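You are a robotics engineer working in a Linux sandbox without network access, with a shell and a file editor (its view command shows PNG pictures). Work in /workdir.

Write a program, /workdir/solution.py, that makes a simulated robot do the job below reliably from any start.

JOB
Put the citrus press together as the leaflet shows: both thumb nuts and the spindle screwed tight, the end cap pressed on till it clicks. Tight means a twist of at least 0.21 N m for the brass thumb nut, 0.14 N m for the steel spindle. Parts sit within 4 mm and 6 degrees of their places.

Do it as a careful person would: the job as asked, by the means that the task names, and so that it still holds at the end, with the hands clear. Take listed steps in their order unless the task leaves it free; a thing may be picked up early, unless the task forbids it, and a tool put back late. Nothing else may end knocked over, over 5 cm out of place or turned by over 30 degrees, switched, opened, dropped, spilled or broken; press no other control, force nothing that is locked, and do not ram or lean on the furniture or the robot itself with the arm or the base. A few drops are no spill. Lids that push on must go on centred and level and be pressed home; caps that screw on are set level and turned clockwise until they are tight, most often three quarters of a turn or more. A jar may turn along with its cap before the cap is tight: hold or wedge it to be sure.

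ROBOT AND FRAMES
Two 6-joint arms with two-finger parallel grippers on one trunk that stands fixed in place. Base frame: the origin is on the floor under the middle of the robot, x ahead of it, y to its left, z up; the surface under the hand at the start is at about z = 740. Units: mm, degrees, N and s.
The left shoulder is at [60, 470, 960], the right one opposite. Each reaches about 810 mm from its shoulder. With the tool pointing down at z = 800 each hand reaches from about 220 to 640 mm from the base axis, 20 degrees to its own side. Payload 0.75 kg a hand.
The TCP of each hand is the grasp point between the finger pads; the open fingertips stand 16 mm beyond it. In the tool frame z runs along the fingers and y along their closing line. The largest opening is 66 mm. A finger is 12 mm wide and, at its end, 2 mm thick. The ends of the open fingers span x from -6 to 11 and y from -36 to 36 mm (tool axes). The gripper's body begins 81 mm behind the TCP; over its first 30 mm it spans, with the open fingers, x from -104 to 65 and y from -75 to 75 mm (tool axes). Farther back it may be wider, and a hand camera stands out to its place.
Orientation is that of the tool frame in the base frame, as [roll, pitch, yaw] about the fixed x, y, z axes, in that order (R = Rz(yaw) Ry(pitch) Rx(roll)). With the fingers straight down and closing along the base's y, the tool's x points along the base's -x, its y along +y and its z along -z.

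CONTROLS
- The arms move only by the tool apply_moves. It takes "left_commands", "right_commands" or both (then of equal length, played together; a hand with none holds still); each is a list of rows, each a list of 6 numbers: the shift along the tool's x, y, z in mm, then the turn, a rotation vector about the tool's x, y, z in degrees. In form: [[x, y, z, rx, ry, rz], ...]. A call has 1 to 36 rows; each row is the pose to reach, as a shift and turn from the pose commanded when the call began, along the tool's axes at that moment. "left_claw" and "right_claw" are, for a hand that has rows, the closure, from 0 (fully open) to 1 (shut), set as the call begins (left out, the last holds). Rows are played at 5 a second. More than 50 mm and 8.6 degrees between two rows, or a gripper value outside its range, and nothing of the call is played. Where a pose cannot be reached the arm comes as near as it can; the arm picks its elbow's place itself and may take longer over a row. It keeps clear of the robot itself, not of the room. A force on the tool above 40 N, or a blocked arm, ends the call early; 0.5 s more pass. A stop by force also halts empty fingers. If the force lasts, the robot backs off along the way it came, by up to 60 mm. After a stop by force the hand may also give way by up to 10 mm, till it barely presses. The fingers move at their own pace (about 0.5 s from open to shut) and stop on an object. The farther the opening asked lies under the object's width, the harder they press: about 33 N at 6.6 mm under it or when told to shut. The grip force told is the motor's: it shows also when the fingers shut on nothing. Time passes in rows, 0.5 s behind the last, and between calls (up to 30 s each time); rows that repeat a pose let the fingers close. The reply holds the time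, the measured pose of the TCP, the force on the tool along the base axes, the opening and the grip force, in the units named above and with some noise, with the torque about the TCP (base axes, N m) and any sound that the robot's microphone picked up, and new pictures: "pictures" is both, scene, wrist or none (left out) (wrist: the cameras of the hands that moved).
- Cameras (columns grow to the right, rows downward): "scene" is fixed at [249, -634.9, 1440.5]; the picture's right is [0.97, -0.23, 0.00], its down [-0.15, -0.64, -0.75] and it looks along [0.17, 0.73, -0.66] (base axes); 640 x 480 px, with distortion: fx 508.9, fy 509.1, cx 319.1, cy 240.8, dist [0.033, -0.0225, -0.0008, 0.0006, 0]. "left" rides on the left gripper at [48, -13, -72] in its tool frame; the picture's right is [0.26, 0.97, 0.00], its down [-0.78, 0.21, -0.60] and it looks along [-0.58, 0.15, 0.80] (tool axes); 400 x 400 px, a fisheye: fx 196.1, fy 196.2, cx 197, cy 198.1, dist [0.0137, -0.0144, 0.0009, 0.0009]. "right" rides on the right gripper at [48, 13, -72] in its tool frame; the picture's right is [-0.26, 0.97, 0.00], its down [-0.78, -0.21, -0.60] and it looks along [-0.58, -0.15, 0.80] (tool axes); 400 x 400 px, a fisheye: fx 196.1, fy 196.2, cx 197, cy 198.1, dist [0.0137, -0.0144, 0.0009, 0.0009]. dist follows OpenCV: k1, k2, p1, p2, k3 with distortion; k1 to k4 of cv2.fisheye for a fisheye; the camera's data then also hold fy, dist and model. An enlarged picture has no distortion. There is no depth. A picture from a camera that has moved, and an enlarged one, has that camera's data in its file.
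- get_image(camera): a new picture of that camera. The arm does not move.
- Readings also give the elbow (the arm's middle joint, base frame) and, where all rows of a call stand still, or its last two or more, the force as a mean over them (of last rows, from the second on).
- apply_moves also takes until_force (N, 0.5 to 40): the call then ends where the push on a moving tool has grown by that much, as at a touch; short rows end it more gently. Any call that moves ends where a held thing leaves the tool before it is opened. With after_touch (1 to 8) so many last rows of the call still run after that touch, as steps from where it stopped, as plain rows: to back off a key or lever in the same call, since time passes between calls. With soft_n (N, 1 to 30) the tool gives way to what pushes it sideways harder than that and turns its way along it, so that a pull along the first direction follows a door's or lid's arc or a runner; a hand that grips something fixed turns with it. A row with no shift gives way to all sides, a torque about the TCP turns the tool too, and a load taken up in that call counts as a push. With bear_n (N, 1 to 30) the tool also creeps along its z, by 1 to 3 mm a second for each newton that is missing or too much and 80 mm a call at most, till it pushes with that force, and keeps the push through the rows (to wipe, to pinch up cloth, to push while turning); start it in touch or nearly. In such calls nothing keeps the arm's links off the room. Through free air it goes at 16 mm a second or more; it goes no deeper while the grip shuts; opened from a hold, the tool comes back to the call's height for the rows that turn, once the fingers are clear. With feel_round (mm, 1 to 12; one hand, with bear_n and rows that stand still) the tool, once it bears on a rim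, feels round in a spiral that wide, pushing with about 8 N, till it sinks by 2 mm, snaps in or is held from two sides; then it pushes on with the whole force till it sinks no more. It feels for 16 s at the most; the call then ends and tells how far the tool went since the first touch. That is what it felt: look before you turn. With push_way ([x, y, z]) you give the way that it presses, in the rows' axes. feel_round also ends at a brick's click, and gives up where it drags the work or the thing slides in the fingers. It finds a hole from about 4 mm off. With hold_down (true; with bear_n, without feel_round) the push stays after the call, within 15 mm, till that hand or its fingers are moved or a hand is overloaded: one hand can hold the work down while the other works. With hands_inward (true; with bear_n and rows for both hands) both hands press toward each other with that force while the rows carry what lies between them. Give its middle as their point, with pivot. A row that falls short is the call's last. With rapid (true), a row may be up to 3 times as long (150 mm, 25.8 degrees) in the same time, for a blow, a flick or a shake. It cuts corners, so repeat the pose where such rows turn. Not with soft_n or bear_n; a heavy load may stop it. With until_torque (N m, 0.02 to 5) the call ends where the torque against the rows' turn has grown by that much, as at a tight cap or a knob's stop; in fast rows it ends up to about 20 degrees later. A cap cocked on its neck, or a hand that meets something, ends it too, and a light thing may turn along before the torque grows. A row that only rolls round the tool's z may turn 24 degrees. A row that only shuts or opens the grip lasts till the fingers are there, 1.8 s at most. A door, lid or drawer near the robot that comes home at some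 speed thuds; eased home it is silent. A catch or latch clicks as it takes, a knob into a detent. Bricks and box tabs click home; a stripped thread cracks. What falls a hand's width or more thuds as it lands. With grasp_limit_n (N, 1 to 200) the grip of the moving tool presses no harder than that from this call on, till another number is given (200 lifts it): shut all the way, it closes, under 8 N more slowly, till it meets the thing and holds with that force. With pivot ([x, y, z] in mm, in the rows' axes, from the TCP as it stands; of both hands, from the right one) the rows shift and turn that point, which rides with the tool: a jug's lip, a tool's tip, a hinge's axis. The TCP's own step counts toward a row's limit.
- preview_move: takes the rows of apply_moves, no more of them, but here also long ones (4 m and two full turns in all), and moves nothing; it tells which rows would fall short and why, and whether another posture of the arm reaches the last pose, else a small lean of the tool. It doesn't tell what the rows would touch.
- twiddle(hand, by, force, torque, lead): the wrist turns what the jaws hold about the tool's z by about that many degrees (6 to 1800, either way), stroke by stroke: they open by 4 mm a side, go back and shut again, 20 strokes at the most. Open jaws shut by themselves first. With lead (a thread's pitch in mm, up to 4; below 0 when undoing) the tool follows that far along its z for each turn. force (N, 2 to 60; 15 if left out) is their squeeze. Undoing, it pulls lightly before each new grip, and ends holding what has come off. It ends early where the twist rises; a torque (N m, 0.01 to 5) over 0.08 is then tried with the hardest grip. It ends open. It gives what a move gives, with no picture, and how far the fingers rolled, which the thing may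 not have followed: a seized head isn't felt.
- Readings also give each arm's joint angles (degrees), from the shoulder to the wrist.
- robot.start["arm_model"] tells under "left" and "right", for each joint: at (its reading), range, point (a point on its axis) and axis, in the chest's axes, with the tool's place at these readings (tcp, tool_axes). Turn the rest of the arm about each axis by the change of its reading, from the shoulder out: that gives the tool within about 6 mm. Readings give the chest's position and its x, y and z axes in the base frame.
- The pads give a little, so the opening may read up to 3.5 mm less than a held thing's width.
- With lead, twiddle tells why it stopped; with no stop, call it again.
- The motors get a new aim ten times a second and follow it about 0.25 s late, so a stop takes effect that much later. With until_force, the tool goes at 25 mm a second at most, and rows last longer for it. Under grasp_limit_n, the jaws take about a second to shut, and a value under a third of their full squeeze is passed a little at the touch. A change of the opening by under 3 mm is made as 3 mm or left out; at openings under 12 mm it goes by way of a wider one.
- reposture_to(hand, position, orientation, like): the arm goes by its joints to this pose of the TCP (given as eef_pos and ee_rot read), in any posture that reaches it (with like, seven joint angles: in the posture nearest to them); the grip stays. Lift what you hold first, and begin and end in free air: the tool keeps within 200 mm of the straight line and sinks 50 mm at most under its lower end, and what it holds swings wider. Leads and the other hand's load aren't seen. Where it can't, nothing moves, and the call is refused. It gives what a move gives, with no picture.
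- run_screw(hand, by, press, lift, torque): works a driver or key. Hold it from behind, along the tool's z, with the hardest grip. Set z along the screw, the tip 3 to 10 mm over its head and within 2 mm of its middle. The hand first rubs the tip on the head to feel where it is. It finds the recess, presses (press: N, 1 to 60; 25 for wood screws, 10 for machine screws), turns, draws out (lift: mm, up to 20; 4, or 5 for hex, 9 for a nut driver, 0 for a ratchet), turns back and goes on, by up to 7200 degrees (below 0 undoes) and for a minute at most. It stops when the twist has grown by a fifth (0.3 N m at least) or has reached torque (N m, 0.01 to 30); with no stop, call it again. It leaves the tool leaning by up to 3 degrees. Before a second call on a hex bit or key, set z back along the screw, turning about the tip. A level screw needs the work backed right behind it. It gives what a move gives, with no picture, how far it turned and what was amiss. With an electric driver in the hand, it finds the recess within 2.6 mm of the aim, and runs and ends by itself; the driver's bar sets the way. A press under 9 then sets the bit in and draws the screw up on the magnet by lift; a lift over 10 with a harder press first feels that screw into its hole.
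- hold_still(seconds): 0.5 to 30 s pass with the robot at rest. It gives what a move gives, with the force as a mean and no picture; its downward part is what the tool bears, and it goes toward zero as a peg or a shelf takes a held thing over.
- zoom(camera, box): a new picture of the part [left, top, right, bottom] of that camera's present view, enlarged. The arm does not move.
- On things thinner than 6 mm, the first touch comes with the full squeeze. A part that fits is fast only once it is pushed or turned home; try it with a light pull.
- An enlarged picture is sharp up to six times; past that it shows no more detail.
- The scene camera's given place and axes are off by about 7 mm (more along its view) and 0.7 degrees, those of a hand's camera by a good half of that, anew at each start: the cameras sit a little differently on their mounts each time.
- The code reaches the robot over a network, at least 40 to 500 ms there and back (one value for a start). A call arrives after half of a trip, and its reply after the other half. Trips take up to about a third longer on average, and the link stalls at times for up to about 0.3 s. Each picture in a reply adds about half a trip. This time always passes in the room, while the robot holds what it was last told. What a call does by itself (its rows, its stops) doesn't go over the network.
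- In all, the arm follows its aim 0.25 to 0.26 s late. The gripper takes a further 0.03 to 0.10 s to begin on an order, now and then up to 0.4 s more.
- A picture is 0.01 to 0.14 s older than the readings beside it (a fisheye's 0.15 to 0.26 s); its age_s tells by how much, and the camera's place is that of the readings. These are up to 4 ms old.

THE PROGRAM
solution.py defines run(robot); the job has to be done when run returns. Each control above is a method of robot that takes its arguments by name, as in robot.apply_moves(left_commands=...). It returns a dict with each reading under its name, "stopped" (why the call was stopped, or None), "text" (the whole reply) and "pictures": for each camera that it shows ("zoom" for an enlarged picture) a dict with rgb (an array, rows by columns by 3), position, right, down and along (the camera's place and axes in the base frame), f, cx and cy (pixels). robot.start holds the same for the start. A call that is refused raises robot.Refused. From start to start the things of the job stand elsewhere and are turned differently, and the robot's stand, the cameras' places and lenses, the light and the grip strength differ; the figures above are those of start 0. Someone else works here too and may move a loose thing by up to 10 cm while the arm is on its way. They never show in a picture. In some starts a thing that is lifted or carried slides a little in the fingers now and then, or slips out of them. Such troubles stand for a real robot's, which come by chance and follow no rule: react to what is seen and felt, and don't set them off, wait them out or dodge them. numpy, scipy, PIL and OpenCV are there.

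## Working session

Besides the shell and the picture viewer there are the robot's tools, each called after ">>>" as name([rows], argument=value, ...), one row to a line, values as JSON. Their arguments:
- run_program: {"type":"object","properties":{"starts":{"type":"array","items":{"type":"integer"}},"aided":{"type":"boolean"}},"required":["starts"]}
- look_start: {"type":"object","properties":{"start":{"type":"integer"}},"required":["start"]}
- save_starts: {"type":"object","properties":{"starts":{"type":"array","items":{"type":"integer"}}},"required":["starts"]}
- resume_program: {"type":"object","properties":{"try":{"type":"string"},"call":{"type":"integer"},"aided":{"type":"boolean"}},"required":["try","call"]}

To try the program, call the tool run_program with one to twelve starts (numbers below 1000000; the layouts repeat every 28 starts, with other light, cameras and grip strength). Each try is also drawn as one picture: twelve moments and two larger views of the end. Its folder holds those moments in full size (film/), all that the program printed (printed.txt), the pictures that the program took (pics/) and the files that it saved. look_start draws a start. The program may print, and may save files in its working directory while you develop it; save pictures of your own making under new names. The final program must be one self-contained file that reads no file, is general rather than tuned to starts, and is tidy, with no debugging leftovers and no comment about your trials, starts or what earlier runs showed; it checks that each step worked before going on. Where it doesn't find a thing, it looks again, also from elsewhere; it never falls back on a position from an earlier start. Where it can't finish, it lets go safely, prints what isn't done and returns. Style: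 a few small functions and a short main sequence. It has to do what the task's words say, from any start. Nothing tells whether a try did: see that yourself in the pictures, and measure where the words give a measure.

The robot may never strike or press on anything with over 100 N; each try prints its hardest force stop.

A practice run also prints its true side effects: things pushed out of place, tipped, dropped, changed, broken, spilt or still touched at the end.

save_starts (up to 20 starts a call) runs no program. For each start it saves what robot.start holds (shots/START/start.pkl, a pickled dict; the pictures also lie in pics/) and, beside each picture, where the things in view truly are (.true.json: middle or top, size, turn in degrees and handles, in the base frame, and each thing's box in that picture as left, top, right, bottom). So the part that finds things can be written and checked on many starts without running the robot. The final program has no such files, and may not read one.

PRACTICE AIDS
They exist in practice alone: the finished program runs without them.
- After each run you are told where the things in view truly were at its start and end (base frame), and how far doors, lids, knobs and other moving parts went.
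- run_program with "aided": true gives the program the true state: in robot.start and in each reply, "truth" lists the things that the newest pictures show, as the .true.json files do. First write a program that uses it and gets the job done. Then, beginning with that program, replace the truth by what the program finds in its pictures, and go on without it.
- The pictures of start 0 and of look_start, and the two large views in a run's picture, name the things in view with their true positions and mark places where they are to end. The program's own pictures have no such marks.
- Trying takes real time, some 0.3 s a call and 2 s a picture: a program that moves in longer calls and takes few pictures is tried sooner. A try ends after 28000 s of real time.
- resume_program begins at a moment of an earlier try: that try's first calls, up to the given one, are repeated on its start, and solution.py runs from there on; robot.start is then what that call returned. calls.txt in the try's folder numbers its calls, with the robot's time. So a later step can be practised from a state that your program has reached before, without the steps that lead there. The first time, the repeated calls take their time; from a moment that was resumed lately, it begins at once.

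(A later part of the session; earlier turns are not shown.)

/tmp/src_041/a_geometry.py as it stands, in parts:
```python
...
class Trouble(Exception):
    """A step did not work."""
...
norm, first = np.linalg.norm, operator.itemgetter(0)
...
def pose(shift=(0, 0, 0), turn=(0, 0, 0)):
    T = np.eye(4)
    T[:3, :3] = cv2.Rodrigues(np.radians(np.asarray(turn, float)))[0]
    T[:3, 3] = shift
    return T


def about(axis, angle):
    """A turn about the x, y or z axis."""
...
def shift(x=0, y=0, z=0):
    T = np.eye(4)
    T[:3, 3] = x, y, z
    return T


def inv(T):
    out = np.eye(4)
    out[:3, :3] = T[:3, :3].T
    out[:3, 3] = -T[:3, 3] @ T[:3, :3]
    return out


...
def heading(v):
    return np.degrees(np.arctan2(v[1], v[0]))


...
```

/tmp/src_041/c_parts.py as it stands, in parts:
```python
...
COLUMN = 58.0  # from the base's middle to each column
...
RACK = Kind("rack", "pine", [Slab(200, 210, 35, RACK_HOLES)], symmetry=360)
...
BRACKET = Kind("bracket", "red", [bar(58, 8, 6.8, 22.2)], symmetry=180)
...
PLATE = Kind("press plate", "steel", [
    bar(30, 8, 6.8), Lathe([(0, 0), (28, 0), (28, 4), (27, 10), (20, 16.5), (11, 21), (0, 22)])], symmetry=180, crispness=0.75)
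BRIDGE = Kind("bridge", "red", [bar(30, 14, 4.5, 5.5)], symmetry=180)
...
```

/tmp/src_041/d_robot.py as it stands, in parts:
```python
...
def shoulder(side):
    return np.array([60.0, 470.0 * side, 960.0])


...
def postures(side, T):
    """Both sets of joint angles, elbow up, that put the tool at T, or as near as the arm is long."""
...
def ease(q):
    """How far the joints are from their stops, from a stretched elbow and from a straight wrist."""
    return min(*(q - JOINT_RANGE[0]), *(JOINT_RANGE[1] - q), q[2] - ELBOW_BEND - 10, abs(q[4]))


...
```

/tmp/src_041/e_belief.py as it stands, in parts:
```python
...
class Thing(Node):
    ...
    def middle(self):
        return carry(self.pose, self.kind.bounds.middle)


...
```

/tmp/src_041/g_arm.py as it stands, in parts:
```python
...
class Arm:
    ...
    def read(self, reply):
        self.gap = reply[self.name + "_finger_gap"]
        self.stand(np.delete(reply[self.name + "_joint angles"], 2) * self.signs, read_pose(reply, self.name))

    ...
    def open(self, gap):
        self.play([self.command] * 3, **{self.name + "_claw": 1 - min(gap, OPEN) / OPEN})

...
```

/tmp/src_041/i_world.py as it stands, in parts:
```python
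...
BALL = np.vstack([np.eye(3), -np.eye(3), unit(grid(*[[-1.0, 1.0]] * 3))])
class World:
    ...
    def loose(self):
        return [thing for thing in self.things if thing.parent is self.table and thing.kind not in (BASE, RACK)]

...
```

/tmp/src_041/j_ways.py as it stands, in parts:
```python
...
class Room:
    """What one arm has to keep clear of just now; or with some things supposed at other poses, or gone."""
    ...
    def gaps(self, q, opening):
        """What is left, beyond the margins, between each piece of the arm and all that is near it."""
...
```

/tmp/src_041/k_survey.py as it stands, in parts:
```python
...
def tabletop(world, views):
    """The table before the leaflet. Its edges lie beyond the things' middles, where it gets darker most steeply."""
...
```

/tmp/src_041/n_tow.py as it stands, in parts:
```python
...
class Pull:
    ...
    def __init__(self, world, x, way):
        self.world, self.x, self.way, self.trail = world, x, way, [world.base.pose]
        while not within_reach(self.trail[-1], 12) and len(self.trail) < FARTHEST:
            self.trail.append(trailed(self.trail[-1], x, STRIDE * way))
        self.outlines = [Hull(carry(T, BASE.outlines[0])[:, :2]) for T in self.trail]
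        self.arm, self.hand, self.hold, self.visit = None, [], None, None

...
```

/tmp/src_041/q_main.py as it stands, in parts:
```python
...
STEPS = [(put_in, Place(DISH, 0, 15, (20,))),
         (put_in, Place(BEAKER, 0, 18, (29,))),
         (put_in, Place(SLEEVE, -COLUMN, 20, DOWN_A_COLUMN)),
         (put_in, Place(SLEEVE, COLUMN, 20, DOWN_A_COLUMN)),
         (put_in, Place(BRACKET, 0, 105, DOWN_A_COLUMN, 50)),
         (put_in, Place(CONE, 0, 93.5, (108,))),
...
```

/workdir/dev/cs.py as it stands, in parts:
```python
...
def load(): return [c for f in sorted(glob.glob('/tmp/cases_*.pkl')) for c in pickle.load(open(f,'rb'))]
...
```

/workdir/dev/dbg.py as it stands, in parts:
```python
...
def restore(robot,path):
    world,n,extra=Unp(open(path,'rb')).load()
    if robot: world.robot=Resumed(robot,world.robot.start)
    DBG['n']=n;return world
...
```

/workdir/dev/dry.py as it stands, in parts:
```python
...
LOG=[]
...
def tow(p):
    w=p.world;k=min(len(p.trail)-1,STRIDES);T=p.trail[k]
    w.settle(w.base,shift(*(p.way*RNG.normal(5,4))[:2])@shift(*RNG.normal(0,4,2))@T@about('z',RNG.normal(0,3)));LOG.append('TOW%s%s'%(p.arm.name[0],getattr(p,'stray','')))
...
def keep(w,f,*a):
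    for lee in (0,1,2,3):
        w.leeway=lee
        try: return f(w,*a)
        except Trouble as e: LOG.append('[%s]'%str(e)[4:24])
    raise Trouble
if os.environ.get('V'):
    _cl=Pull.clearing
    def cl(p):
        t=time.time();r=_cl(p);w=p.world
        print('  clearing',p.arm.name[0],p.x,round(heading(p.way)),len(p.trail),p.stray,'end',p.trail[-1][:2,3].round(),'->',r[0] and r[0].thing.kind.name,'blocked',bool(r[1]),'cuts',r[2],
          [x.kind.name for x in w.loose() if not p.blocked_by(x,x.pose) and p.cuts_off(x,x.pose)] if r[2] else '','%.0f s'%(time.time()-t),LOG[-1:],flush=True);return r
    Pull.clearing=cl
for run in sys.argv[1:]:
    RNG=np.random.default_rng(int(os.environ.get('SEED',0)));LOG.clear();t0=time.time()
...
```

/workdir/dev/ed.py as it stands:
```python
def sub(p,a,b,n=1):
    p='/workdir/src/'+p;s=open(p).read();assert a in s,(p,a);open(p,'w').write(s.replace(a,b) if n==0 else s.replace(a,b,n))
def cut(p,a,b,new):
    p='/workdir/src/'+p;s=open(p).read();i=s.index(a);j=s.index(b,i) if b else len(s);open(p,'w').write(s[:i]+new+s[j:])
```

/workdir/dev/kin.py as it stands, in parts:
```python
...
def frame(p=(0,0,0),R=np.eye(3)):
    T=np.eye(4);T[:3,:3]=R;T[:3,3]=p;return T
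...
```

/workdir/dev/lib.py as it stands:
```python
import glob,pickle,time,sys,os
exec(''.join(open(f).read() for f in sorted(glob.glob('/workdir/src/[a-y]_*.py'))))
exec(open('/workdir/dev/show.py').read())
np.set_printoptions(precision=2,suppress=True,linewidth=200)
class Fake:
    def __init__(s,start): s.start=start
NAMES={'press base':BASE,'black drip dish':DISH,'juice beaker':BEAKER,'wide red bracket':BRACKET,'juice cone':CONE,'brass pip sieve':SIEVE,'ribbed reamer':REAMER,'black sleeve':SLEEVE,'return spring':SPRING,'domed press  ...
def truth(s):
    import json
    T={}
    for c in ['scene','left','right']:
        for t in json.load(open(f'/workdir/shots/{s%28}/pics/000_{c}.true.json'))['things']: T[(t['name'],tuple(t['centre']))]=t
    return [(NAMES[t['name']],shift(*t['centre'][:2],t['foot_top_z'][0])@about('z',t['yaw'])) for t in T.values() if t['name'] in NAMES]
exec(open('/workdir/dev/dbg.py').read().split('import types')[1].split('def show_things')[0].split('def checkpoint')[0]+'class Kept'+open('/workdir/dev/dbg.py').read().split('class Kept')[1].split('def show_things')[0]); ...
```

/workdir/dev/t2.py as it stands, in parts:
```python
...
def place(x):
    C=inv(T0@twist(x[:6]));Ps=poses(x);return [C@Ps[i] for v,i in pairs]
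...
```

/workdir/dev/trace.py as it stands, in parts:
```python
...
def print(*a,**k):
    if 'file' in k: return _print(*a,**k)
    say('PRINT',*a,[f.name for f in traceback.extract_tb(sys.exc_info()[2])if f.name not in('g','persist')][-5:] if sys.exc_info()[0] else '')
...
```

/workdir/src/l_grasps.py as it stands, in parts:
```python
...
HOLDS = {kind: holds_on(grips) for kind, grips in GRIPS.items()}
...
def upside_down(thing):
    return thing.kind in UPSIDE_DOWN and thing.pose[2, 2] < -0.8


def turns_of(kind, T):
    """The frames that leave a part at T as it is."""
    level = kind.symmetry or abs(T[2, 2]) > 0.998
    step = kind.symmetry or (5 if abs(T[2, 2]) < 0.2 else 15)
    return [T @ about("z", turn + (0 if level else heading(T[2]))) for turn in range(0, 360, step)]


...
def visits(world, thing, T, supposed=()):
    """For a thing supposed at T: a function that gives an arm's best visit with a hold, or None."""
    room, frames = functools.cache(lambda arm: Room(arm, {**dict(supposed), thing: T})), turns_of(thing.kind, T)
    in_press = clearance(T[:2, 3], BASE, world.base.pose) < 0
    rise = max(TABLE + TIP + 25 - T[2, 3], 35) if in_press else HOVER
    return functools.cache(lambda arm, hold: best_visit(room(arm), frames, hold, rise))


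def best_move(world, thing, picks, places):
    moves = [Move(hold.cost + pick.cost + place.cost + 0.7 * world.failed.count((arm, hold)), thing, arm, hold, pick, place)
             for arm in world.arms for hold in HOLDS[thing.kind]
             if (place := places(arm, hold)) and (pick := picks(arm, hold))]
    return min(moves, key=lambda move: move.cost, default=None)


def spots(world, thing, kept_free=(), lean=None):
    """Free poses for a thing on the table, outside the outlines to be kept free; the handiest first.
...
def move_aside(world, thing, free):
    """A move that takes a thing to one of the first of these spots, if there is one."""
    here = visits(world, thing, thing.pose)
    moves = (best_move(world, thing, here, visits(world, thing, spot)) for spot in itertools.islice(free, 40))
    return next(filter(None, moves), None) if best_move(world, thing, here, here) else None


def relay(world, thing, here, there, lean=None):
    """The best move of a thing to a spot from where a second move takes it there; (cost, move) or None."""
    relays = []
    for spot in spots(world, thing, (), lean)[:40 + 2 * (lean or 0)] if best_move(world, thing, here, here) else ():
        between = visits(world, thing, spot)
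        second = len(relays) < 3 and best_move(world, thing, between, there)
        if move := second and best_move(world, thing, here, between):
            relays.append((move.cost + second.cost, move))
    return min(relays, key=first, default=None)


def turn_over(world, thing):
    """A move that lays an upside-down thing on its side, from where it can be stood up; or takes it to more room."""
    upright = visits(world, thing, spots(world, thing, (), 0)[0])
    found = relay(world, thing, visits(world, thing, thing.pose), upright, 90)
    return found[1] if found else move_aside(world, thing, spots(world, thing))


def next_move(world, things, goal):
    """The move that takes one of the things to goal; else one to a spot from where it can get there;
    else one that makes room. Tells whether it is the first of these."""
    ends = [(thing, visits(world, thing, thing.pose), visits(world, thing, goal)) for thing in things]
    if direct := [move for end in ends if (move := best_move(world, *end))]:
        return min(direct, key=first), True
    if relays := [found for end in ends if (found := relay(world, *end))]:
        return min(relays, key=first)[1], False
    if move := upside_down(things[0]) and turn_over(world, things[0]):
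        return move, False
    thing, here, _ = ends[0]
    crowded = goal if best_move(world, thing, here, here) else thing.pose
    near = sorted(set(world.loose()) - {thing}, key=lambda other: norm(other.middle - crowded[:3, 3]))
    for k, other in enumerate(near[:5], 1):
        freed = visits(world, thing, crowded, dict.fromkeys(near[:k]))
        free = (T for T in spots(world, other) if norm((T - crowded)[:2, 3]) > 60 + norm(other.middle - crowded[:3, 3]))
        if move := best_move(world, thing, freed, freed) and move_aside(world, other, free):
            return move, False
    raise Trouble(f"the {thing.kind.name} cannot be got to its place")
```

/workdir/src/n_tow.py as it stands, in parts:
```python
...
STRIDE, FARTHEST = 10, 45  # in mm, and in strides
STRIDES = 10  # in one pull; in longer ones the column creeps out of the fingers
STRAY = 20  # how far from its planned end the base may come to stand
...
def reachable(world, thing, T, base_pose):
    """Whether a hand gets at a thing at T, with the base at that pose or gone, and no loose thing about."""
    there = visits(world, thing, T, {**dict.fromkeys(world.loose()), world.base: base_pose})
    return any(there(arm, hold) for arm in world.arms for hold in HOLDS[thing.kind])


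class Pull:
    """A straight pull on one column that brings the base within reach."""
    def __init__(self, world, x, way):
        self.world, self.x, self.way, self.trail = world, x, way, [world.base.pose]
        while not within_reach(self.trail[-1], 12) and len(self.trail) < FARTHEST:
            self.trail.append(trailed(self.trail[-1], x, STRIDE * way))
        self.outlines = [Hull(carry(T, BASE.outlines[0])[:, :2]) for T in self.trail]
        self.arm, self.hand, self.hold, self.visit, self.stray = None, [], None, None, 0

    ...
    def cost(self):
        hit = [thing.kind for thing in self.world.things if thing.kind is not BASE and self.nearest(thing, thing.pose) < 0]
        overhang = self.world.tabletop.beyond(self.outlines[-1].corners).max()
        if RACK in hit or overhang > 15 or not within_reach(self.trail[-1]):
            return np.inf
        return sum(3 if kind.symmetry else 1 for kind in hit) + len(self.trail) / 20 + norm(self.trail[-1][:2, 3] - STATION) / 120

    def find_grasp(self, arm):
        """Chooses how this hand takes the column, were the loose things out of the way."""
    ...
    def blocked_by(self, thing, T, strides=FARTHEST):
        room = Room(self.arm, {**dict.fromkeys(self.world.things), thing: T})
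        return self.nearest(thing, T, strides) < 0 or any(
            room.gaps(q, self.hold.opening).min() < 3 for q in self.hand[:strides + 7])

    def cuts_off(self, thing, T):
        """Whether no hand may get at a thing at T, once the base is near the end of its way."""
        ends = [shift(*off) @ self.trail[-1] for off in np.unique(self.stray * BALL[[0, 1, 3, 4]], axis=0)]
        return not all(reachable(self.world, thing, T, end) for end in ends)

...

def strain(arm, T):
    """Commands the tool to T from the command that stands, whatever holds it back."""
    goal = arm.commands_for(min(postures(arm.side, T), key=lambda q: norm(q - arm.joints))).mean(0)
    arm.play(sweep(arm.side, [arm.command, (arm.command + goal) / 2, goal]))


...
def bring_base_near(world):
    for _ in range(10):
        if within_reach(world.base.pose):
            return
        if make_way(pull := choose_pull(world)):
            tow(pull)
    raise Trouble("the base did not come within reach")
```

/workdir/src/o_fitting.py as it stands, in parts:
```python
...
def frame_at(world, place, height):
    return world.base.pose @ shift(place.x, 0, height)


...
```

```bash
cd /workdir; cat > /tmp/e1.py <<'EOF'
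exec(open('dev/ed.py').read())
f='src/n_tow.py'
sub(f,"self.arm, self.hand, self.hold, self.visit, self.stray = None, [], None, None, 0","self.arm, self.hand, self.hold, self.visit = None, [], None, None")
s=open(f).read()
a=s.index("    def cuts_off(self, thing, T):")
b=s.index("def strain(arm, T):")
new='''    def cuts_off(self, thing, T, stray=0):
        """Whether no hand may get at a thing at T, once the base is that near the end of its way."""
        ends = [shift(*off) @ self.trail[-1] for off in np.unique(stray * BALL[[0, 1, 3, 4]], axis=0)]
        return not all(reachable(self.world, thing, T, end) for end in ends)

    def set_aside(self, thing, strides, stray):
        """A move that takes a thing out of the way of so many strides, if there is one."""
        free = (T for T in spots(self.world, thing, self.outlines[:strides + 2:3]) if norm((T - thing.pose)[:2, 3]) > 20
                and not self.blocked_by(thing, T, strides) and not self.cuts_off(thing, T, stray))
        return move_aside(self.world, thing, free)

    def blockers(self, strides=STRIDES):
        things = sorted(self.world.loose(), key=lambda thing: (not thing.kind.symmetry, -thing.middle[2]))
        return [thing for thing in things if self.blocked_by(thing, thing.pose, strides)]

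    def stranded(self, stray=0):
        """The things beside its way that the pull may put out of reach."""
        return (thing for thing in self.world.loose() if not self.blocked_by(thing, thing.pose)
                and self.cuts_off(thing, thing.pose, stray) and reachable(self.world, thing, thing.pose, None))

    def preparations(self):
        """Moves that make ready for the pull, the most needed first; None for each that cannot be made."""
        for strides in (FARTHEST, STRIDES):
            yield from (self.set_aside(thing, strides, stray) for thing in self.blockers(strides) for stray in (STRAY, 0))
        if not self.blockers():
            yield from (self.set_aside(thing, FARTHEST, STRAY) for thing in self.stranded(STRAY))
            yield from (self.set_aside(thing, FARTHEST, 0) for thing in self.stranded())

    def make_way(self, carry_out):
        """Has all set aside that has to go before the pull. Tells whether it can then begin."""
        for _ in range(12):
            if (move := next(filter(None, self.preparations()), None)) is None:
                break
            carry_out(move)
        return not self.blockers()

    def rehearse(self):
        """Makes way in thought. Tells whether the pull could then begin, and whether all would stay within reach."""
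        def imagine(move):
            move.thing.local = inv(move.thing.parent.pose) @ move.place.frame

        places = {thing: thing.local for thing in self.world.loose()}
        free = self.make_way(imagine)
        harmless = free and not any(self.stranded())
        for thing, local in places.items():
            thing.local = local
        return free, harmless


def choose_pull(world):
    """The best pull whose way can be cleared; if possible one that cuts nothing off."""
    home = heading(shoulder(1) - world.base.middle)
    pulls = [Pull(world, x, about("z", home + turn)[:3, 0]) for x in (-COLUMN, COLUMN) for turn in range(-40, 66, 7)]
    pulls, makeshift = sorted((pull for pull in pulls if pull.cost() < np.inf), key=Pull.cost), None
    for arm, pull in itertools.product(world.arms, pulls):
        free, harmless = pull.rehearse() if pull.find_grasp(arm) else (False, False)
        if harmless:
            return pull
        makeshift = makeshift or free and copy.copy(pull)
    if not makeshift:
        raise Trouble("the base cannot be pulled within reach")
    return makeshift


'''
open(f,'w').write(s[:a]+new+s[b:])
sub(f,"        if make_way(pull := choose_pull(world)):\n            tow(pull)","        pull = choose_pull(world)\n        if pull.make_way(set_down):\n            tow(pull)")
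EOF
python3 /tmp/e1.py; sed -n 1,40p src/e_belief.py
python3 - <<'EOF'
s=open('/workdir/dev/dry.py').read()
a=s.index("if os.environ.get('V'):");b=s.index("for run in sys.argv[1:]:")
s=s[:a]+'''if os.environ.get('V'):
    _cl=Pull.rehearse
    def cl(p):
        t=time.time();r=_cl(p);w=p.world
        print('  rehearse',p.arm.name[0],p.x,round(heading(p.way)),len(p.trail),'end',p.trail[-1][:2,3].round(),'->',r,'%.0f s'%(time.time()-t),LOG[-1:],flush=True);return r
    Pull.rehearse=cl
'''+s[b:]
open('/workdir/dev/dry.py','w').write(s)
EOF
(V=1 timeout 560 python3 dev/dry.py 041_start46 > /tmp/d1.txt 2>&1 &  V=1 timeout 560 python3 dev/dry.py 041_start54 > /tmp/d2.txt 2>&1; wait); cat /tmp/d1.txt /tmp/d2.txt
```

```text
# ---------------------------------------------------------------- what is known

class Node:
    """A pose relative to a parent node, or to the room, whose error the belief tracks."""

    def __init__(self, local=np.eye(4), parent=None):
        self.local, self.parent = local, parent

    @property
    def pose(self):
        return self.parent.pose @ self.local if self.parent else self.local

    def slopes(self):
        """How the pose's twist follows from the errors of the nodes: {node: 6 x 6}."""
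        return {**(chain(transfer(self.local), self.parent.slopes()) if self.parent else {}), self: np.eye(6)}

    def correct(self, by):
        self.local = moved(self.local, by)


class Thing(Node):
    def __init__(self, kind):
        super().__init__()
        self.kind = kind

    @property
    def middle(self):
        return carry(self.pose, self.kind.bounds.middle)


class JointErrors:
    def __init__(self):
        self.value = np.zeros(6)

    def correct(self, by):
        self.value = self.value + by


class Stance(Node):
    """The true tool pose for one reading: the joints are off by a fixed amount and give under weight."""
Traceback (most recent call last):
  File "/workdir/dev/dry.py", line 27, in <module>
    _cl=Pull.rehearse
        ^^^^^^^^^^^^^
AttributeError: type object 'Pull' has no attribute 'rehearse'
Traceback (most recent call last):
  File "/workdir/dev/dry.py", line 27, in <module>
    _cl=Pull.rehearse
        ^^^^^^^^^^^^^
AttributeError: type object 'Pull' has no attribute 'rehearse'Traceback (most recent call last):
  File "/tmp/e1.py", line 3, in <module>
    sub(f,"self.arm, self.hand, self.hold, self.visit, self.stray = None, [], None, None, 0","self.arm, self.hand, self.hold, self.visit = None, [], None, None")
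    ~~~^^^^^^^^^^^^^^^^^^^^^^^^^^^^^^^^^^^^^^^^^^^^^^^^^^^^^^^^^^^^^^^^^^^^^^^^^^^^^^^^^^^^^^^^^^^^^^^^^^^^^^^^^^^^^^^^^^^^^^^^^^^^^^^^^^^^^^^^^^^^^^^^^^^^^^^^^^
  File "<string>", line 2, in sub
FileNotFoundError: [Errno 2] No such file or directory: '/workdir/src/src/n_tow.py'
```

```bash
cd /workdir; cat dev/ed.py; sed -i "s#^sub(f,#sub('n_tow.py',#" /tmp/e1.py; python3 /tmp/e1.py; 
(V=1 timeout 560 python3 dev/dry.py 041_start46 > /tmp/d1.txt 2>&1 &  V=1 timeout 560 python3 dev/dry.py 041_start54 > /tmp/d2.txt 2>&1; wait); cat /tmp/d1.txt /tmp/d2.txt
```

```text
def sub(p,a,b,n=1):
    p='/workdir/src/'+p;s=open(p).read();assert a in s,(p,a);open(p,'w').write(s.replace(a,b) if n==0 else s.replace(a,b,n))
def cut(p,a,b,new):
    p='/workdir/src/'+p;s=open(p).read();i=s.index(a);j=s.index(b,i) if b else len(s);open(p,'w').write(s[:i]+new+s[j:])
  rehearse l 58.0 121 31 end [431. 172.] -> (False, False) 8 s []
  rehearse l 58.0 114 32 end [457. 198.] -> (False, False) 6 s []
  rehearse l -58.0 128 25 end [363. 121.] -> (True, True) 14 s []
  rehearse l 58.0 141 14 end [350.  99.] -> (True, True) 8 s ['TOWl']
  rehearse l 58.0 116 4 end [357.  95.] -> (True, True) 8 s ['TOWl']
041_start46 plate:l bridg:r brack:l TOWl TOWl TOWl | 70 s | bridg:r OK 95 s
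  rehearse l -58.0 101 32 end [451. 214.] -> (False, False) 6 s []
  rehearse l 58.0 101 37 end [525. 292.] -> (True, True) 24 s []
  rehearse l -58.0 169 25 end [327.  60.] -> (True, True) 20 s ['TOWl']
  rehearse l -58.0 164 14 end [337.  67.] -> (True, True) 10 s ['TOWl']
041_start54 beake:l brack:l TOWl beake:l sieve:r handw:l TOWl TOWl | 110 s | OK 136 s
```

```bash
cd /workdir; ls -d runs/04[01]_start*/ck_survey.pkl runs/03[6-9]_start*/ck_survey.pkl | sed 's#runs/##; s#/ck.*##' | tr '\n' ' '
A=$(ls -d runs/041_start*/ck_survey.pkl | sed 's#runs/##; s#/ck.*##'); B=$(ls -d runs/040_start*/ck_survey.pkl | sed 's#runs/##; s#/ck.*##')
(SEED=1 python3 dev/dry.py $A > /tmp/d1.txt 2>&1 &  SEED=1 python3 dev/dry.py $B > /tmp/d2.txt 2>&1; wait); cat /tmp/d1.txt /tmp/d2.txt
```

```text
036_start14 036_start20 036_start21 036_start24 036_start25 036_start26 036_start27 036_start28 036_start29 036_start30 036_start32 036_start33 037_start14 037_start24 037_start25 037_start27 037_start29 037_start33 038_start31 038_start34 038_start35 038_start36 038_start37 038_start38 038_start39 038_start40 038_start41 038_start42 038_start43 038_start56 040_start45 040_start47 040_start57 040_start59 040_start60 040_start61 040_start65 040_start66 040_start67 040_start68 040_start69 040_start99 041_start44 041_start46 041_start48 041_start49 041_start50 041_start51 041_start52 041_start53 041_start54 041_start55 041_start58 041_start70 
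Still running in the background as job /tmp/bash_jobs.1000/113e65aa5abe (pid 17619).
```

```bash
cat /tmp/d1.txt /tmp/d2.txt; pgrep -af dry.py
```

```text
041_start44 plate:l sleev:l TOWl TOWl | 41 s | beake:r cone:r reame:r sprin:r OK 80 s
041_start46 plate:l bridg:r brack:l TOWl TOWl TOWl | 71 s | bridg:r OK 96 s
041_start48 brack:l nut:l beake:l TOWl TOWl | 133 s | [drip dish cannot be ] dish:r sleev:r reame:r sprin:r spind:r cap:r OK 187 s
041_start49 bridg:l cap:l nut:l nut:l TOWl plate:l TOWl | 192 s | spind:r OK 236 s
041_start50 dish:l TOWl | 36 s | sleev:r sprin:r spind:r OK 83 s
041_start51 bridg:l sleev:l cap:l sieve:l nut:l brack:l dish:l TOWl nut:r dish:l brack:l TOWr brack:l TOWl | 334 s | sprin:r cap:l nut:r handw:r sprin:r [bracket cannot be go] [bracket cannot be go] [bracket cannot be go] [bracket cannot be go] FAILED 435 s
041_start52 sprin:l cone:r nut:l handw:l TOWl TOWl TOWl | 61 s | OK 84 s
041_start53 plate:l cap:l brack:l TOWl bridg:l TOWl | 45 s | cone:r sieve:r reame:r spind:r OK 102 s
040_start45 handw:l TOWl cap:l nut:l TOWl | 182 s | cone:r sieve:r reame:r OK 231 s
040_start47 cap:r nut:l TOWl bridg:l TOWl TOWl | 412 s | OK 437 s
040_start57 nut:l handw:l cap:l TOWl | 46 s | reame:r sprin:r OK 82 s
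040_start59 sleev:l sprin:l spind:l cap:l handw:l TOWl TOWl TOWl | 71 s | OK 96 s
040_start60 plate:l brack:l beake:l sprin:l nut:l TOWl sprin:l cap:l TOWl TOWl TOWl | 97 s | sleev:r sieve:r OK 129 s
040_start61 plate:l brack:l nut:l TOWl TOWl | 38 s | beake:r sleev:r cone:r reame:r OK 78 s
```

```bash
cd /workdir; kill 17631; cat > /tmp/d51.py <<'EOF'
import sys
sys.argv=['x']
exec(open('/workdir/dev/dry.py').read())
RNG=np.random.default_rng(1)
w=restore(None,'/workdir/runs/041_start51/ck_survey.pkl')
def show(tag):
    print(tag,'base',w.base.pose[:2,3].round(),round(heading(w.base.pose[:2,0])),[(t.kind.name.split()[-1][:5],*t.pose[:2,3].round(),round(heading(t.pose[:2,0])) if t.kind.symmetry else '') for t in w.things if t.kind in (BRACKET,RACK,PLATE,BRIDGE) and t.parent is w.table],flush=True)
show('start')
_sd,_tow=set_down,tow
def set_down(m): _sd(m); show(LOG[-1])
def tow(p): _tow(p); show(LOG[-1]+str(p.trail[-1][:2,3].round()))
_cl=Pull.rehearse
def cl(p):
    t=time.time();r=_cl(p)
    print('  rehearse',p.arm.name[0],p.x,round(heading(p.way)),len(p.trail),'end',p.trail[-1][:2,3].round(),'->',r,'%.0f s'%(time.time()-t),flush=True);return r
Pull.rehearse=cl
keep(w,bring_base_near)
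import pickle
pickle.dump({i:(t.local) for i,t in enumerate(w.things)},open('/tmp/w51.pkl','wb'))
for t in w.loose(): print(t.kind.name,t.pose[:2,3].round(),reachable(w,t,t.pose,w.base.pose),reachable(w,t,t.pose,None))
EOF
timeout 560 python3 /tmp/d51.py 2>&1 | sed 's/np.float64//g'
```

```text
start base [ 551. -113.] -17 [('brack', (511.0), (136.0), 92), ('rack', (551.0), (-323.0), 0), ('bridg', (372.0), (241.0), 49), ('plate', (674.0), (221.0), 157)]
  rehearse l -58.0 118 33 end [377. 138.] -> (True, True) 28 s
bridg:l base [ 551. -113.] -17 [('brack', (511.0), (136.0), 92), ('rack', (551.0), (-323.0), 0), ('bridg', (570.0), (226.0), 90), ('plate', (674.0), (221.0), 157)]
sleev:l base [ 551. -113.] -17 [('brack', (511.0), (136.0), 92), ('rack', (551.0), (-323.0), 0), ('bridg', (570.0), (226.0), 90), ('plate', (674.0), (221.0), 157)]
cap:l base [ 551. -113.] -17 [('brack', (511.0), (136.0), 92), ('rack', (551.0), (-323.0), 0), ('bridg', (570.0), (226.0), 90), ('plate', (674.0), (221.0), 157)]
sieve:l base [ 551. -113.] -17 [('brack', (511.0), (136.0), 92), ('rack', (551.0), (-323.0), 0), ('bridg', (570.0), (226.0), 90), ('plate', (674.0), (221.0), 157)]
nut:l base [ 551. -113.] -17 [('brack', (511.0), (136.0), 92), ('rack', (551.0), (-323.0), 0), ('bridg', (570.0), (226.0), 90), ('plate', (674.0), (221.0), 157)]
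brack:l base [ 551. -113.] -17 [('brack', (510.0), (166.0), -90), ('rack', (551.0), (-323.0), 0), ('bridg', (570.0), (226.0), 90), ('plate', (674.0), (221.0), 157)]
dish:l base [ 551. -113.] -17 [('brack', (510.0), (166.0), -90), ('rack', (551.0), (-323.0), 0), ('bridg', (570.0), (226.0), 90), ('plate', (674.0), (221.0), 157)]
TOWl[377. 138.] base [495. -40.] -39 [('brack', (510.0), (166.0), -90), ('rack', (551.0), (-323.0), 0), ('bridg', (570.0), (226.0), 90), ('plate', (674.0), (221.0), 157)]
  rehearse l -58.0 118 23 end [377. 141.] -> (False, False) 7 s
  rehearse l -58.0 111 23 end [397. 150.] -> (False, False) 6 s
  rehearse l -58.0 104 24 end [415. 165.] -> (False, False) 50 s
  rehearse l -58.0 90 28 end [458. 209.] -> (False, False) 65 s
  rehearse l -58.0 97 26 end [434. 188.] -> (False, False) 66 s
  rehearse r -58.0 118 23 end [377. 141.] -> (False, False) 4 s
  rehearse r -58.0 111 23 end [397. 150.] -> (False, False) 4 s
  rehearse r 58.0 118 23 end [380. 101.] -> (False, False) 7 s
  rehearse r 58.0 125 22 end [361.  95.] -> (True, True) 19 s
nut:r base [495. -40.] -39 [('brack', (510.0), (166.0), -90), ('rack', (551.0), (-323.0), 0), ('bridg', (570.0), (226.0), 90), ('plate', (674.0), (221.0), 157)]
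dish:l base [495. -40.] -39 [('brack', (510.0), (166.0), -90), ('rack', (551.0), (-323.0), 0), ('bridg', (570.0), (226.0), 90), ('plate', (674.0), (221.0), 157)]
brack:l base [495. -40.] -39 [('brack', (467.0), (166.0), 0), ('rack', (551.0), (-323.0), 0), ('bridg', (570.0), (226.0), 90), ('plate', (674.0), (221.0), 157)]
TOWr[361.  95.] base [426.  24.] -27 [('brack', (467.0), (166.0), 0), ('rack', (551.0), (-323.0), 0), ('bridg', (570.0), (226.0), 90), ('plate', (674.0), (221.0), 157)]
  rehearse l 58.0 110 13 end [379. 101.] -> (True, True) 12 s
brack:l base [426.  24.] -27 [('brack', (450.0), (-120.0), -30), ('rack', (551.0), (-323.0), 0), ('bridg', (570.0), (226.0), 90), ('plate', (674.0), (221.0), 157)]
TOWl[379. 101.] base [376. 100.] 9 [('brack', (450.0), (-120.0), -30), ('rack', (551.0), (-323.0), 0), ('bridg', (570.0), (226.0), 90), ('plate', (674.0), (221.0), 157)]
reamer [ 354. -384.] True True
handwheel [ 382. -184.] True True
sleeve [ 779. -398.] True True
bracket [ 450. -120.] True True
bridge [570. 226.] True True
end cap [406. 301.] True True
drip dish [345. 210.] True True
juice cone [ 359. -247.] True True
thumb nut [ 329. -135.] True True
thumb nut [615. 116.] True True
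press plate [674. 221.] True True
pip sieve [434. 241.] True True
beaker [489. 286.] True True
sleeve [345. 283.] True True
spring [347. -78.] True True
spring [ 564. -454.] True True
spindle [ 489. -489.] True True
```

```bash
cd /workdir; cat > /tmp/d51b.py <<'EOF'
import sys,pickle
sys.argv=['x']
exec(open('/workdir/dev/dry.py').read())
RNG=np.random.default_rng(1)
w=restore(None,'/workdir/runs/041_start51/ck_survey.pkl')
for i,l in pickle.load(open('/tmp/w51.pkl','rb')).items(): w.things[i].local=l
for _,place,*r in STEPS[:4]: keep(w,step,place)
print(LOG)
place=STEPS[4][1];goal=frame_at(w,place,place.seat+place.slide)
t=[t for t in w.loose() if t.kind is BRACKET][0]
here,there=visits(w,t,t.pose),visits(w,t,goal)
for arm in w.arms:
  print(arm.name,[(h.tilt,bool(here(arm,h)),bool(there(arm,h))) for h in HOLDS[BRACKET]])
g=visits(w,t,t.pose,dict.fromkeys(w.loose()))
for arm in w.arms:
  print('gone',arm.name,[(h.tilt,bool(g(arm,h))) for h in HOLDS[BRACKET]])
sp=spots(w,t);print(len(sp));t0=time.time()
for k,s in enumerate(sp):
    b=visits(w,t,s)
    a1=best_move(w,t,b,there);a2=a1 and best_move(w,t,here,b)
    if a1: print(k,s[:2,3].round(),round(heading(s[:2,0])),bool(a1),bool(a2),'%.0f s'%(time.time()-t0))
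for x in w.loose(): print(x.kind.name,x.pose[:2,3].round())
EOF
timeout 560 python3 /tmp/d51b.py 2>&1 | sed 's/np.float64//g' | cut -c1-250; cat /tmp/d2.txt
```

```text
[]
left [(0, False, False), (10, False, False), (10, False, True), (25, False, False), (25, False, False), (35, False, False), (35, False, False), (44, False, False), (44, False, False)]
right [(0, True, False), (10, True, False), (10, True, False), (25, True, False), (25, True, False), (35, True, False), (35, True, False), (44, True, False), (44, True, False)]
gone left [(0, False), (10, False), (10, False), (25, False), (25, False), (35, False), (35, False), (44, False), (44, False)]
gone right [(0, True), (10, True), (10, True), (25, True), (25, True), (35, True), (35, True), (44, True), (44, True)]
148
139 [510. 225.] 90 True False 1 s
reamer [ 354. -384.]
handwheel [ 382. -184.]
bracket [ 450. -120.]
bridge [570. 226.]
end cap [406. 301.]
juice cone [ 359. -247.]
thumb nut [ 329. -135.]
thumb nut [615. 116.]
press plate [674. 221.]
pip sieve [434. 241.]
spring [347. -78.]
spring [ 564. -454.]
spindle [ 489. -489.]
040_start45 handw:l TOWl cap:l nut:l TOWl | 182 s | cone:r sieve:r reame:r OK 231 s
040_start47 cap:r nut:l TOWl bridg:l TOWl TOWl | 412 s | OK 437 s
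040_start57 nut:l handw:l cap:l TOWl | 46 s | reame:r sprin:r OK 82 s
040_start59 sleev:l sprin:l spind:l cap:l handw:l TOWl TOWl TOWl | 71 s | OK 96 s
040_start60 plate:l brack:l beake:l sprin:l nut:l TOWl sprin:l cap:l TOWl TOWl TOWl | 97 s | sleev:r sieve:r OK 129 s
040_start61 plate:l brack:l nut:l TOWl TOWl | 38 s | beake:r sleev:r cone:r reame:r OK 78 s
```

```bash
cd /workdir; cat > /tmp/e2.py <<'EOF'
exec(open('dev/ed.py').read())
sub('l_grasps.py','''def next_move(world, things, goal):''','''def bottleneck(world, thing, here, there):
    """Where a thing lacks room: where it lies, or else at the best spot for a relay; None if at neither."""
    if not best_move(world, thing, here, here):
        return thing.pose
    things, others = world.things, set(world.loose()) - {thing}
    world.things = [other for other in things if other not in others]
    found = relay(world, thing, here, there)
    world.things = things
    return found and found[1].place.frame


def next_move(world, things, goal):''')
sub('l_grasps.py','''    thing, here, _ = ends[0]
    crowded = goal if best_move(world, thing, here, here) else thing.pose
''','''    thing, crowded = things[0], bottleneck(world, *ends[0])
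    crowded = goal if crowded is None else crowded
''')
EOF
python3 /tmp/e2.py; cat > /tmp/d51b.py <<'EOF'
import sys,pickle
sys.argv=['x']
exec(open('/workdir/dev/dry.py').read())
RNG=np.random.default_rng(1)
w=restore(None,'/workdir/runs/041_start51/ck_survey.pkl')
for i,l in pickle.load(open('/tmp/w51.pkl','rb')).items(): w.things[i].local=l
_sd=set_down
def set_down(m): _sd(m); print(LOG[-1],m.place.frame[:2,3].round(),flush=True)
for _,place,*r in STEPS: keep(w,step,place)
print(LOG)
EOF
timeout 500 python3 /tmp/d51b.py; cat /tmp/d2.txt | tail -n +7; sed -n '/^def put_in/,/^def /p;/^def fetch/,/^def /p' src/o_fitting.py
```

```text
sprin:r [ 315. -195.]
cap:l [630. 300.]
nut:r [ 390. -330.]
handw:r [ 390. -435.]
sprin:r [ 315. -315.]
def fetch(world, place, height):
    """Gets the part into a hand, above its place. Gives that arm."""
    for _ in range(8):
        things = [thing for thing in world.loose() if thing.kind is place.kind]
        if not things:
            raise Trouble(f"the {place.kind.name} was not found")
        for arm in world.arms:
            attend(arm, place.gates[0])
        astray = [thing for thing in things if clearance(thing.middle[:2], BASE, world.base.pose) < 0]
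        move, final = next_move(world, astray or things, frame_at(world, place, height))
        if final:
            pick(move)
            travel(move.arm, move.place.above)
            attend(move.arm.other, place.gates[0])
            confirm(move.arm, move.thing)
            watch(move.arm)
            if abs(angle(move.thing.local[:3, 2], -UP) - move.hold.tilt) > 14:
                raise Trouble(f"the {place.kind.name} has turned in the fingers")
            return move.arm
        set_down(move)
    raise Trouble(f"the {place.kind.name} did not get to its place")


def wiggle(arm, goal, radius):
def put_in(world, place):
    """Fetches a part and lowers it into its place, unless it is there."""
    if place.kind in missing(world):
        for arm in world.arms:
            attend(arm, (place.seat + place.gates[0]) / 2)
        search_press(world, place)
    for thing in world.things:
        if seated(world, thing, place):
            return inspect(world, thing, place)
    lowest = place.seat + place.slide
    arm = fetch(world, place, lowest)
    for gate in place.gates:
        pass_gate(arm, place, gate)
    if offset(arm.held, frame_at(world, place, lowest))[1] > 12:
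        arm.go(tool_for(arm, frame_at(world, place, lowest + 6)), step=12, touching=True, until_force=20)
    push = 0 if place.slide or place.kind in ROOMY else 3
    arm.go(tool_for(arm, frame_at(world, place, lowest - push)), step=3, touching=True)
    watch(arm)
    if place.kind in ROOMY:
        align(arm, frame_at(world, place, lowest + 1), 1.2)
    return release(arm, place)


Traceback (most recent call last):
  File "/tmp/d51b.py", line 9, in <module>
    for _,place,*r in STEPS: keep(w,step,place)
                             ~~~~^^^^^^^^^^^^^^
  File "<string>", line 25, in keep
Trouble
```

```bash
cd /workdir; cat > /tmp/d51c.py <<'EOF'
import sys,pickle
sys.argv=['x']
exec(open('/workdir/dev/dry.py').read())
RNG=np.random.default_rng(1)
w=restore(None,'/workdir/runs/041_start51/ck_survey.pkl')
for i,l in pickle.load(open('/tmp/w51.pkl','rb')).items(): w.things[i].local=l
for _,place,*r in STEPS[:4]: keep(w,step,place)
print(w.tabletop.corners.round())
place=STEPS[4][1];goal=frame_at(w,place,place.seat+place.slide)
t=[t for t in w.loose() if t.kind is BRACKET][0]
here,there=visits(w,t,t.pose),visits(w,t,goal)
best_move(w,t,here,here);best_move(w,t,there,there)
L,R=w.arms
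for h in HOLDS[BRACKET]:
  for fr in turns_of(BRACKET,goal):
    T=fr@h.pose
    print(h.tilt,T[:3,3].round(),T[:3,0].round(1),[(q.round(),round(ease(q-(L.joints-L.command)),1),round(Room(L,{t:goal}).gaps(q,66).min())) for q in postures(1,T)])
w.things=[o for o in w.things if o is t or o not in w.loose()]
sp=spots(w,t);print(len(sp));t0=time.time()
for k,s in enumerate(sp):
    b=visits(w,t,s)
    a1=best_move(w,t,b,there);a2=best_move(w,t,here,b)
    if a1 or k<40: print(k,s[:2,3].round(),round(heading(s[:2,0])),bool(a1),bool(a2),'%.0f s'%(time.time()-t0))
EOF
timeout 500 python3 /tmp/d51c.py | sed 's/np.float64//g; s/array//g' | cut -c1-220; cat /tmp/d2.txt | tail -n +7
```

```text
[[ 290. -476.]
 [ 290.  325.]
 [ 680. -476.]
 [ 680.  325.]]
0 [376. 100. 912.] [-1.  -0.2 -0. ] [(([-49.,  29.,  77.,   0.,  74., -59.]), (41.1), -2), (([ -49.,   29.,   77., -180.,  -74.,  121.]), (-5.8), -2)]
0 [376. 100. 912.] [1.  0.2 0. ] [(([-49.,  29.,  77.,   0.,  74., 121.]), (41.1), -2), (([ -49.,   29.,   77., -180.,  -74.,  -59.]), (-5.8), -2)]
10 [376. 100. 914.] [-1.  -0.2 -0.2] [(([-53.,  26.,  82.,  10.,  67., -66.]), (44.4), -9), (([ -53.,   26.,   82., -170.,  -67.,  114.]), (3.8), -9)]
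10 [376. 100. 914.] [ 1.   0.2 -0.2] [(([-46.,  33.,  70.,  -8.,  83., 126.]), (37.2), -9), (([-46.,  33.,  70., 172., -83., -54.]), (4.1), -9)]
10 [372. 100. 913.] [1.  0.2 0.2] [(([-54.,  26.,  83.,  10.,  67., 114.]), (44.6), 3), (([ -54.,   26.,   83., -170.,  -67.,  -66.]), (3.9), 3)]
10 [380. 101. 913.] [-1.  -0.2  0.2] [(([-46.,  33.,  70.,  -8.,  83., -54.]), (36.7), 3), (([-46.,  33.,  70., 172., -83., 126.]), (4.0), 3)]
25 [373. 100. 916.] [-0.9 -0.1 -0.4] [(([-59.,  23.,  90.,  27.,  60., -80.]), (47.4), -10), (([ -59.,   23.,   90., -153.,  -60.,  100.]), (21.1), -10)]
25 [379. 101. 916.] [ 0.9  0.1 -0.4] [(([-42.,  41.,  59., -19.,  96., 130.]), (29.0), -10), (([-42.,  41.,  59., 161., -96., -50.]), (9.5), -10)]
25 [370.  99. 912.] [0.9 0.1 0.4] [(([-60.,  23.,  91.,  27.,  60.,  99.]), (47.4), -5), (([ -60.,   23.,   91., -153.,  -60.,  -81.]), (21.3), -5)]
25 [382. 101. 912.] [-0.9 -0.1  0.4] [(([-41.,  42.,  58., -19.,  96., -50.]), (28.6), -5), (([-41.,  42.,  58., 161., -96., 130.]), (9.5), -5)]
35 [371.  99. 916.] [-0.8 -0.1 -0.6] [(([-63.,  22.,  95.,  40.,  58., -92.]), (47.9), -8), (([ -63.,   22.,   95., -140.,  -58.,   88.]), (34.2), -8)]
35 [381. 101. 916.] [ 0.8  0.1 -0.6] [(([-39.,  47.,  51., -26., 105., 130.]), (19.8), -8), (([ -39.,   47.,   51.,  154., -105.,  -50.]), (0.2), -8)]
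35 [368.  99. 911.] [0.8 0.1 0.6] [(([-63.,  23.,  95.,  40.,  58.,  87.]), (47.6), -10), (([ -63.,   23.,   95., -140.,  -58.,  -93.]), (34.5), -10)]
35 [384. 102. 911.] [-0.8 -0.1  0.6] [(([-39.,  48.,  50., -26., 105., -50.]), (19.8), -10), (([ -39.,   48.,   50.,  154., -105.,  130.]), (0.3), -10)]
44 [370.  99. 916.] [-0.7 -0.1 -0.7] [(([ -66.,   23.,   98.,   52.,   59., -104.]), (47.2), -8), (([ -66.,   23.,   98., -128.,  -59.,   76.]), (46.0), -8)]
44 [382. 101. 916.] [ 0.7  0.1 -0.7] [(([-37.,  54.,  42., -33., 114., 128.]), (11.5), -8), (([ -37.,   54.,   42.,  147., -114.,  -52.]), (-8.0), -8)]
44 [367.  99. 910.] [0.7 0.1 0.7] [(([-67.,  23.,  98.,  52.,  58.,  75.]), (46.8), -10), (([ -67.,   23.,   98., -128.,  -58., -105.]), (46.4), -10)]
44 [385. 102. 910.] [-0.7 -0.1  0.7] [(([-37.,  54.,  42., -33., 114., -51.]), (11.5), -10), (([ -37.,   54.,   42.,  147., -114.,  129.]), (-8.0), -10)]
339
0 [390. -75.] 0 False True 0 s
1 [390. -75.] 15 False True 0 s
2 [390. -90.] 30 False True 0 s
3 [390. -90.] 165 False True 1 s
4 [ 345. -120.] 90 False True 1 s
5 [ 375. -105.] 45 False True 1 s
6 [ 360. -120.] 75 False True 1 s
7 [435. -60.] 15 False True 1 s
8 [ 390. -105.] 60 False True 1 s
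9 [435. -60.] 0 False True 1 s
10 [ 390. -120.] 0 False True 1 s
11 [ 390. -120.] 15 False True 2 s
12 [420. -90.] 45 False True 2 s
13 [405. -90.] 150 False True 2 s
14 [435. -90.] 30 False True 2 s
15 [435. -90.] 165 False True 2 s
16 [ 435. -105.] 0 False True 2 s
17 [ 435. -105.] 15 False True 2 s
18 [450. -90.] 150 False True 3 s
19 [ 345. -165.] 90 False True 3 s
20 [ 360. -105.] 105 False True 3 s
21 [ 360. -165.] 75 False True 3 s
22 [480. -60.] 0 False True 3 s
23 [480. -60.] 15 False True 3 s
24 [ 375. -105.] 120 False True 3 s
25 [405. -90.] 135 False True 4 s
26 [ 390. -135.] 30 False True 4 s
27 [480. -75.] 30 False True 4 s
28 [480. -75.] 165 False True 4 s
29 [450. -90.] 135 False True 4 s
30 [ 375. -150.] 60 False True 4 s
31 [405. -90.] 105 False True 4 s
32 [ 375. -150.] 45 False True 4 s
33 [405. -90.] 90 False True 5 s
34 [ 480. -105.] 0 False True 5 s
35 [ 480. -105.] 15 False True 5 s
36 [435. -90.] 60 False True 5 s
37 [420. -90.] 120 False True 5 s
38 [450. -90.] 90 False True 5 s
39 [465. -90.] 45 False True 5 s
100 [555. 225.] 105 True False 12 s
102 [570. 240.] 135 True False 12 s
104 [390. 270.] 0 True False 12 s
105 [570. 225.] 90 True False 12 s
106 [570. 225.] 120 True False 12 s
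114 [585. 225.] 75 True False 13 s
119 [570. 180.] 90 True False 14 s
120 [570. 180.] 105 True False 14 s
121 [585. 225.] 60 True False 14 s
125 [600. 225.] 105 True False 14 s
134 [585. 180.] 75 True False 15 s
135 [585. 180.] 120 True False 15 s
138 [435. 270.] 0 True False 15 s
140 [585. 270.] 0 True False 15 s
141 [585. 255.] 15 True False 16 s
142 [585. 255.] 165 True False 16 s
143 [615. 225.] 90 True False 16 s
145 [480. 270.] 0 True False 16 s
147 [540. 270.] 0 True False 16 s
148 [570. 135.] 105 True False 16 s
157 [570. 135.] 90 True False 17 s
159 [585. 195.] 135 True False 17 s
167 [540. 255.] 165 True False 18 s
170 [585. 225.] 45 True False 18 s
177 [390. 255.] 15 True False 19 s
184 [585. 240.] 30 True False 19 s
199 [585. 225.] 0 True False 20 s
205 [525. 240.] 135 True False 21 s
207 [540. 240.] 150 True False 21 s
212 [585. 210.] 15 True False 21 s
219 [435. 255.] 15 True False 22 s
225 [495. 255.] 165 True False 22 s
226 [585. 150.] 135 True False 23 s
229 [585. 180.] 45 True False 23 s
230 [525. 225.] 120 True False 23 s
231 [585. 210.] 165 True False 23 s
238 [585. 195.] 30 True False 24 s
250 [585. 180.] 0 True False 24 s
253 [480. 255.] 15 True False 25 s
256 [450. 255.] 165 True False 25 s
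259 [585. 165.] 15 True False 25 s
261 [540.  90.] 90 True False 25 s
263 [525. 195.] 105 True False 25 s
264 [540.  90.] 105 True False 26 s
265 [525. 225.] 90 True False 26 s
270 [495. 240.] 150 True False 26 s
272 [540. 225.] 75 True False 26 s
273 [390. 255.] 165 True False 26 s
275 [540. 180.] 120 True False 27 s
276 [585. 165.] 165 True False 27 s
281 [510. 240.] 0 True False 27 s
286 [525. 255.] 15 True False 27 s
288 [555. 150.] 75 True False 28 s
293 [555. 195.] 60 True False 28 s
294 [540. 195.] 135 True False 28 s
295 [585. 135.] 0 True False 28 s
298 [555. 135.] 120 True False 28 s
299 [525. 150.] 105 True False 28 s
301 [525. 180.] 90 True False 29 s
302 [480. 240.] 135 True False 29 s
311 [525. 135.] 90 True False 29 s
319 [540. 240.] 30 True False 30 s
322 [585. 120.] 165 True False 30 s
324 [540. 195.] 150 True False 30 s
330 [555. 150.] 60 True False 31 s
334 [555. 120.] 135 True False 31 s
```

```bash
cd /workdir; cat > /tmp/e3.py <<'EOF'
exec(open('dev/ed.py').read())
cut('l_grasps.py','def relay(world','def turn_over','''def relay(world, thing, here, there, lean=None):
    """The best move of a thing to a spot from where a second move takes it there; (cost, move) or None."""
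    stops = (visits(world, thing, spot) for spot in spots(world, thing, (), lean) if best_move(world, thing, here, here))
    relays = ((move.cost + second.cost, move) for stop in stops
              if (second := best_move(world, thing, stop, there)) and (move := best_move(world, thing, here, stop)))
    return min(itertools.islice(relays, 3), key=first, default=None)


def hand_over(world, thing, here, there):
    """A move that brings a thing within reach of the hand that can take it there, unless it is."""
    def somehow(arm, _):
        return next(filter(None, (there(arm, hold) for hold in HOLDS[thing.kind])), None)

    found = None if best_move(world, thing, here, somehow) else relay(world, thing, here, somehow)
    return found and found[1]


''')
sub('l_grasps.py','''    if move := upside_down(things[0]) and turn_over(world, things[0]):''','''    if move := turn_over(world, things[0]) if upside_down(things[0]) else hand_over(world, *ends[0]):''')
EOF
python3 /tmp/e3.py; time timeout 500 python3 /tmp/d51b.py; cat /tmp/d2.txt | tail -n +7
```

```text
sprin:r [ 315. -195.]
brack:r [405. -60.]
brack:l [510. 225.]
plate:l [390. 240.]
['sprin:r', 'brack:r', 'brack:l', 'plate:l']
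real	0m48.628s
user	0m47.519s
sys	0m0.151s
```

```bash
cd /workdir; pgrep -af dry.py; ps -o etime,time -p 17632; cat /tmp/d2.txt | tail -n +7; kill 17632; (SEED=1 V=1 timeout 400 python3 dev/dry.py 040_start65 > /tmp/d1.txt 2>&1 &  SEED=1 V=1 timeout 400 python3 dev/dry.py 040_start47 > /tmp/d2.txt 2>&1; wait); cat /tmp/d1.txt /tmp/d2.txt
```

```text
    ELAPSED     TIME
      39:00 00:38:43
  rehearse l 58.0 116 26 end [396. 153.] -> (True, True) 16 s []
  rehearse l 58.0 119 15 end [392. 147.] -> (False, False) 45 s ['TOWl']
  rehearse l 58.0 112 15 end [403. 153.] -> (False, False) 12 s ['TOWl']
  rehearse l 58.0 105 15 end [415. 157.] -> (False, False) 13 s ['TOWl']
  rehearse l 58.0 98 16 end [426. 169.] -> (False, False) 13 s ['TOWl']
  rehearse l 58.0 91 17 end [440. 180.] -> (False, False) 13 s ['TOWl']
  rehearse l -58.0 119 14 end [406. 137.] -> (False, False) 22 s ['TOWl']
  rehearse l 58.0 133 15 end [371. 130.] -> (False, False) 82 s ['TOWl']
  rehearse l 58.0 126 15 end [381. 139.] -> (False, False) 82 s ['TOWl']
  rehearse l -58.0 147 15 end [376.  92.] -> (False, False) 23 s ['TOWl']
  rehearse l -58.0 140 14 end [387. 102.] -> (False, False) 23 s ['TOWl']
  rehearse l -58.0 133 14 end [393. 116.] -> (False, False) 23 s ['TOWl']
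  rehearse l -58.0 136 30 end [341. 104.] -> (True, True) 125 s []
  rehearse l -58.0 134 19 end [348. 103.] -> (True, True) 74 s ['TOWl']
```

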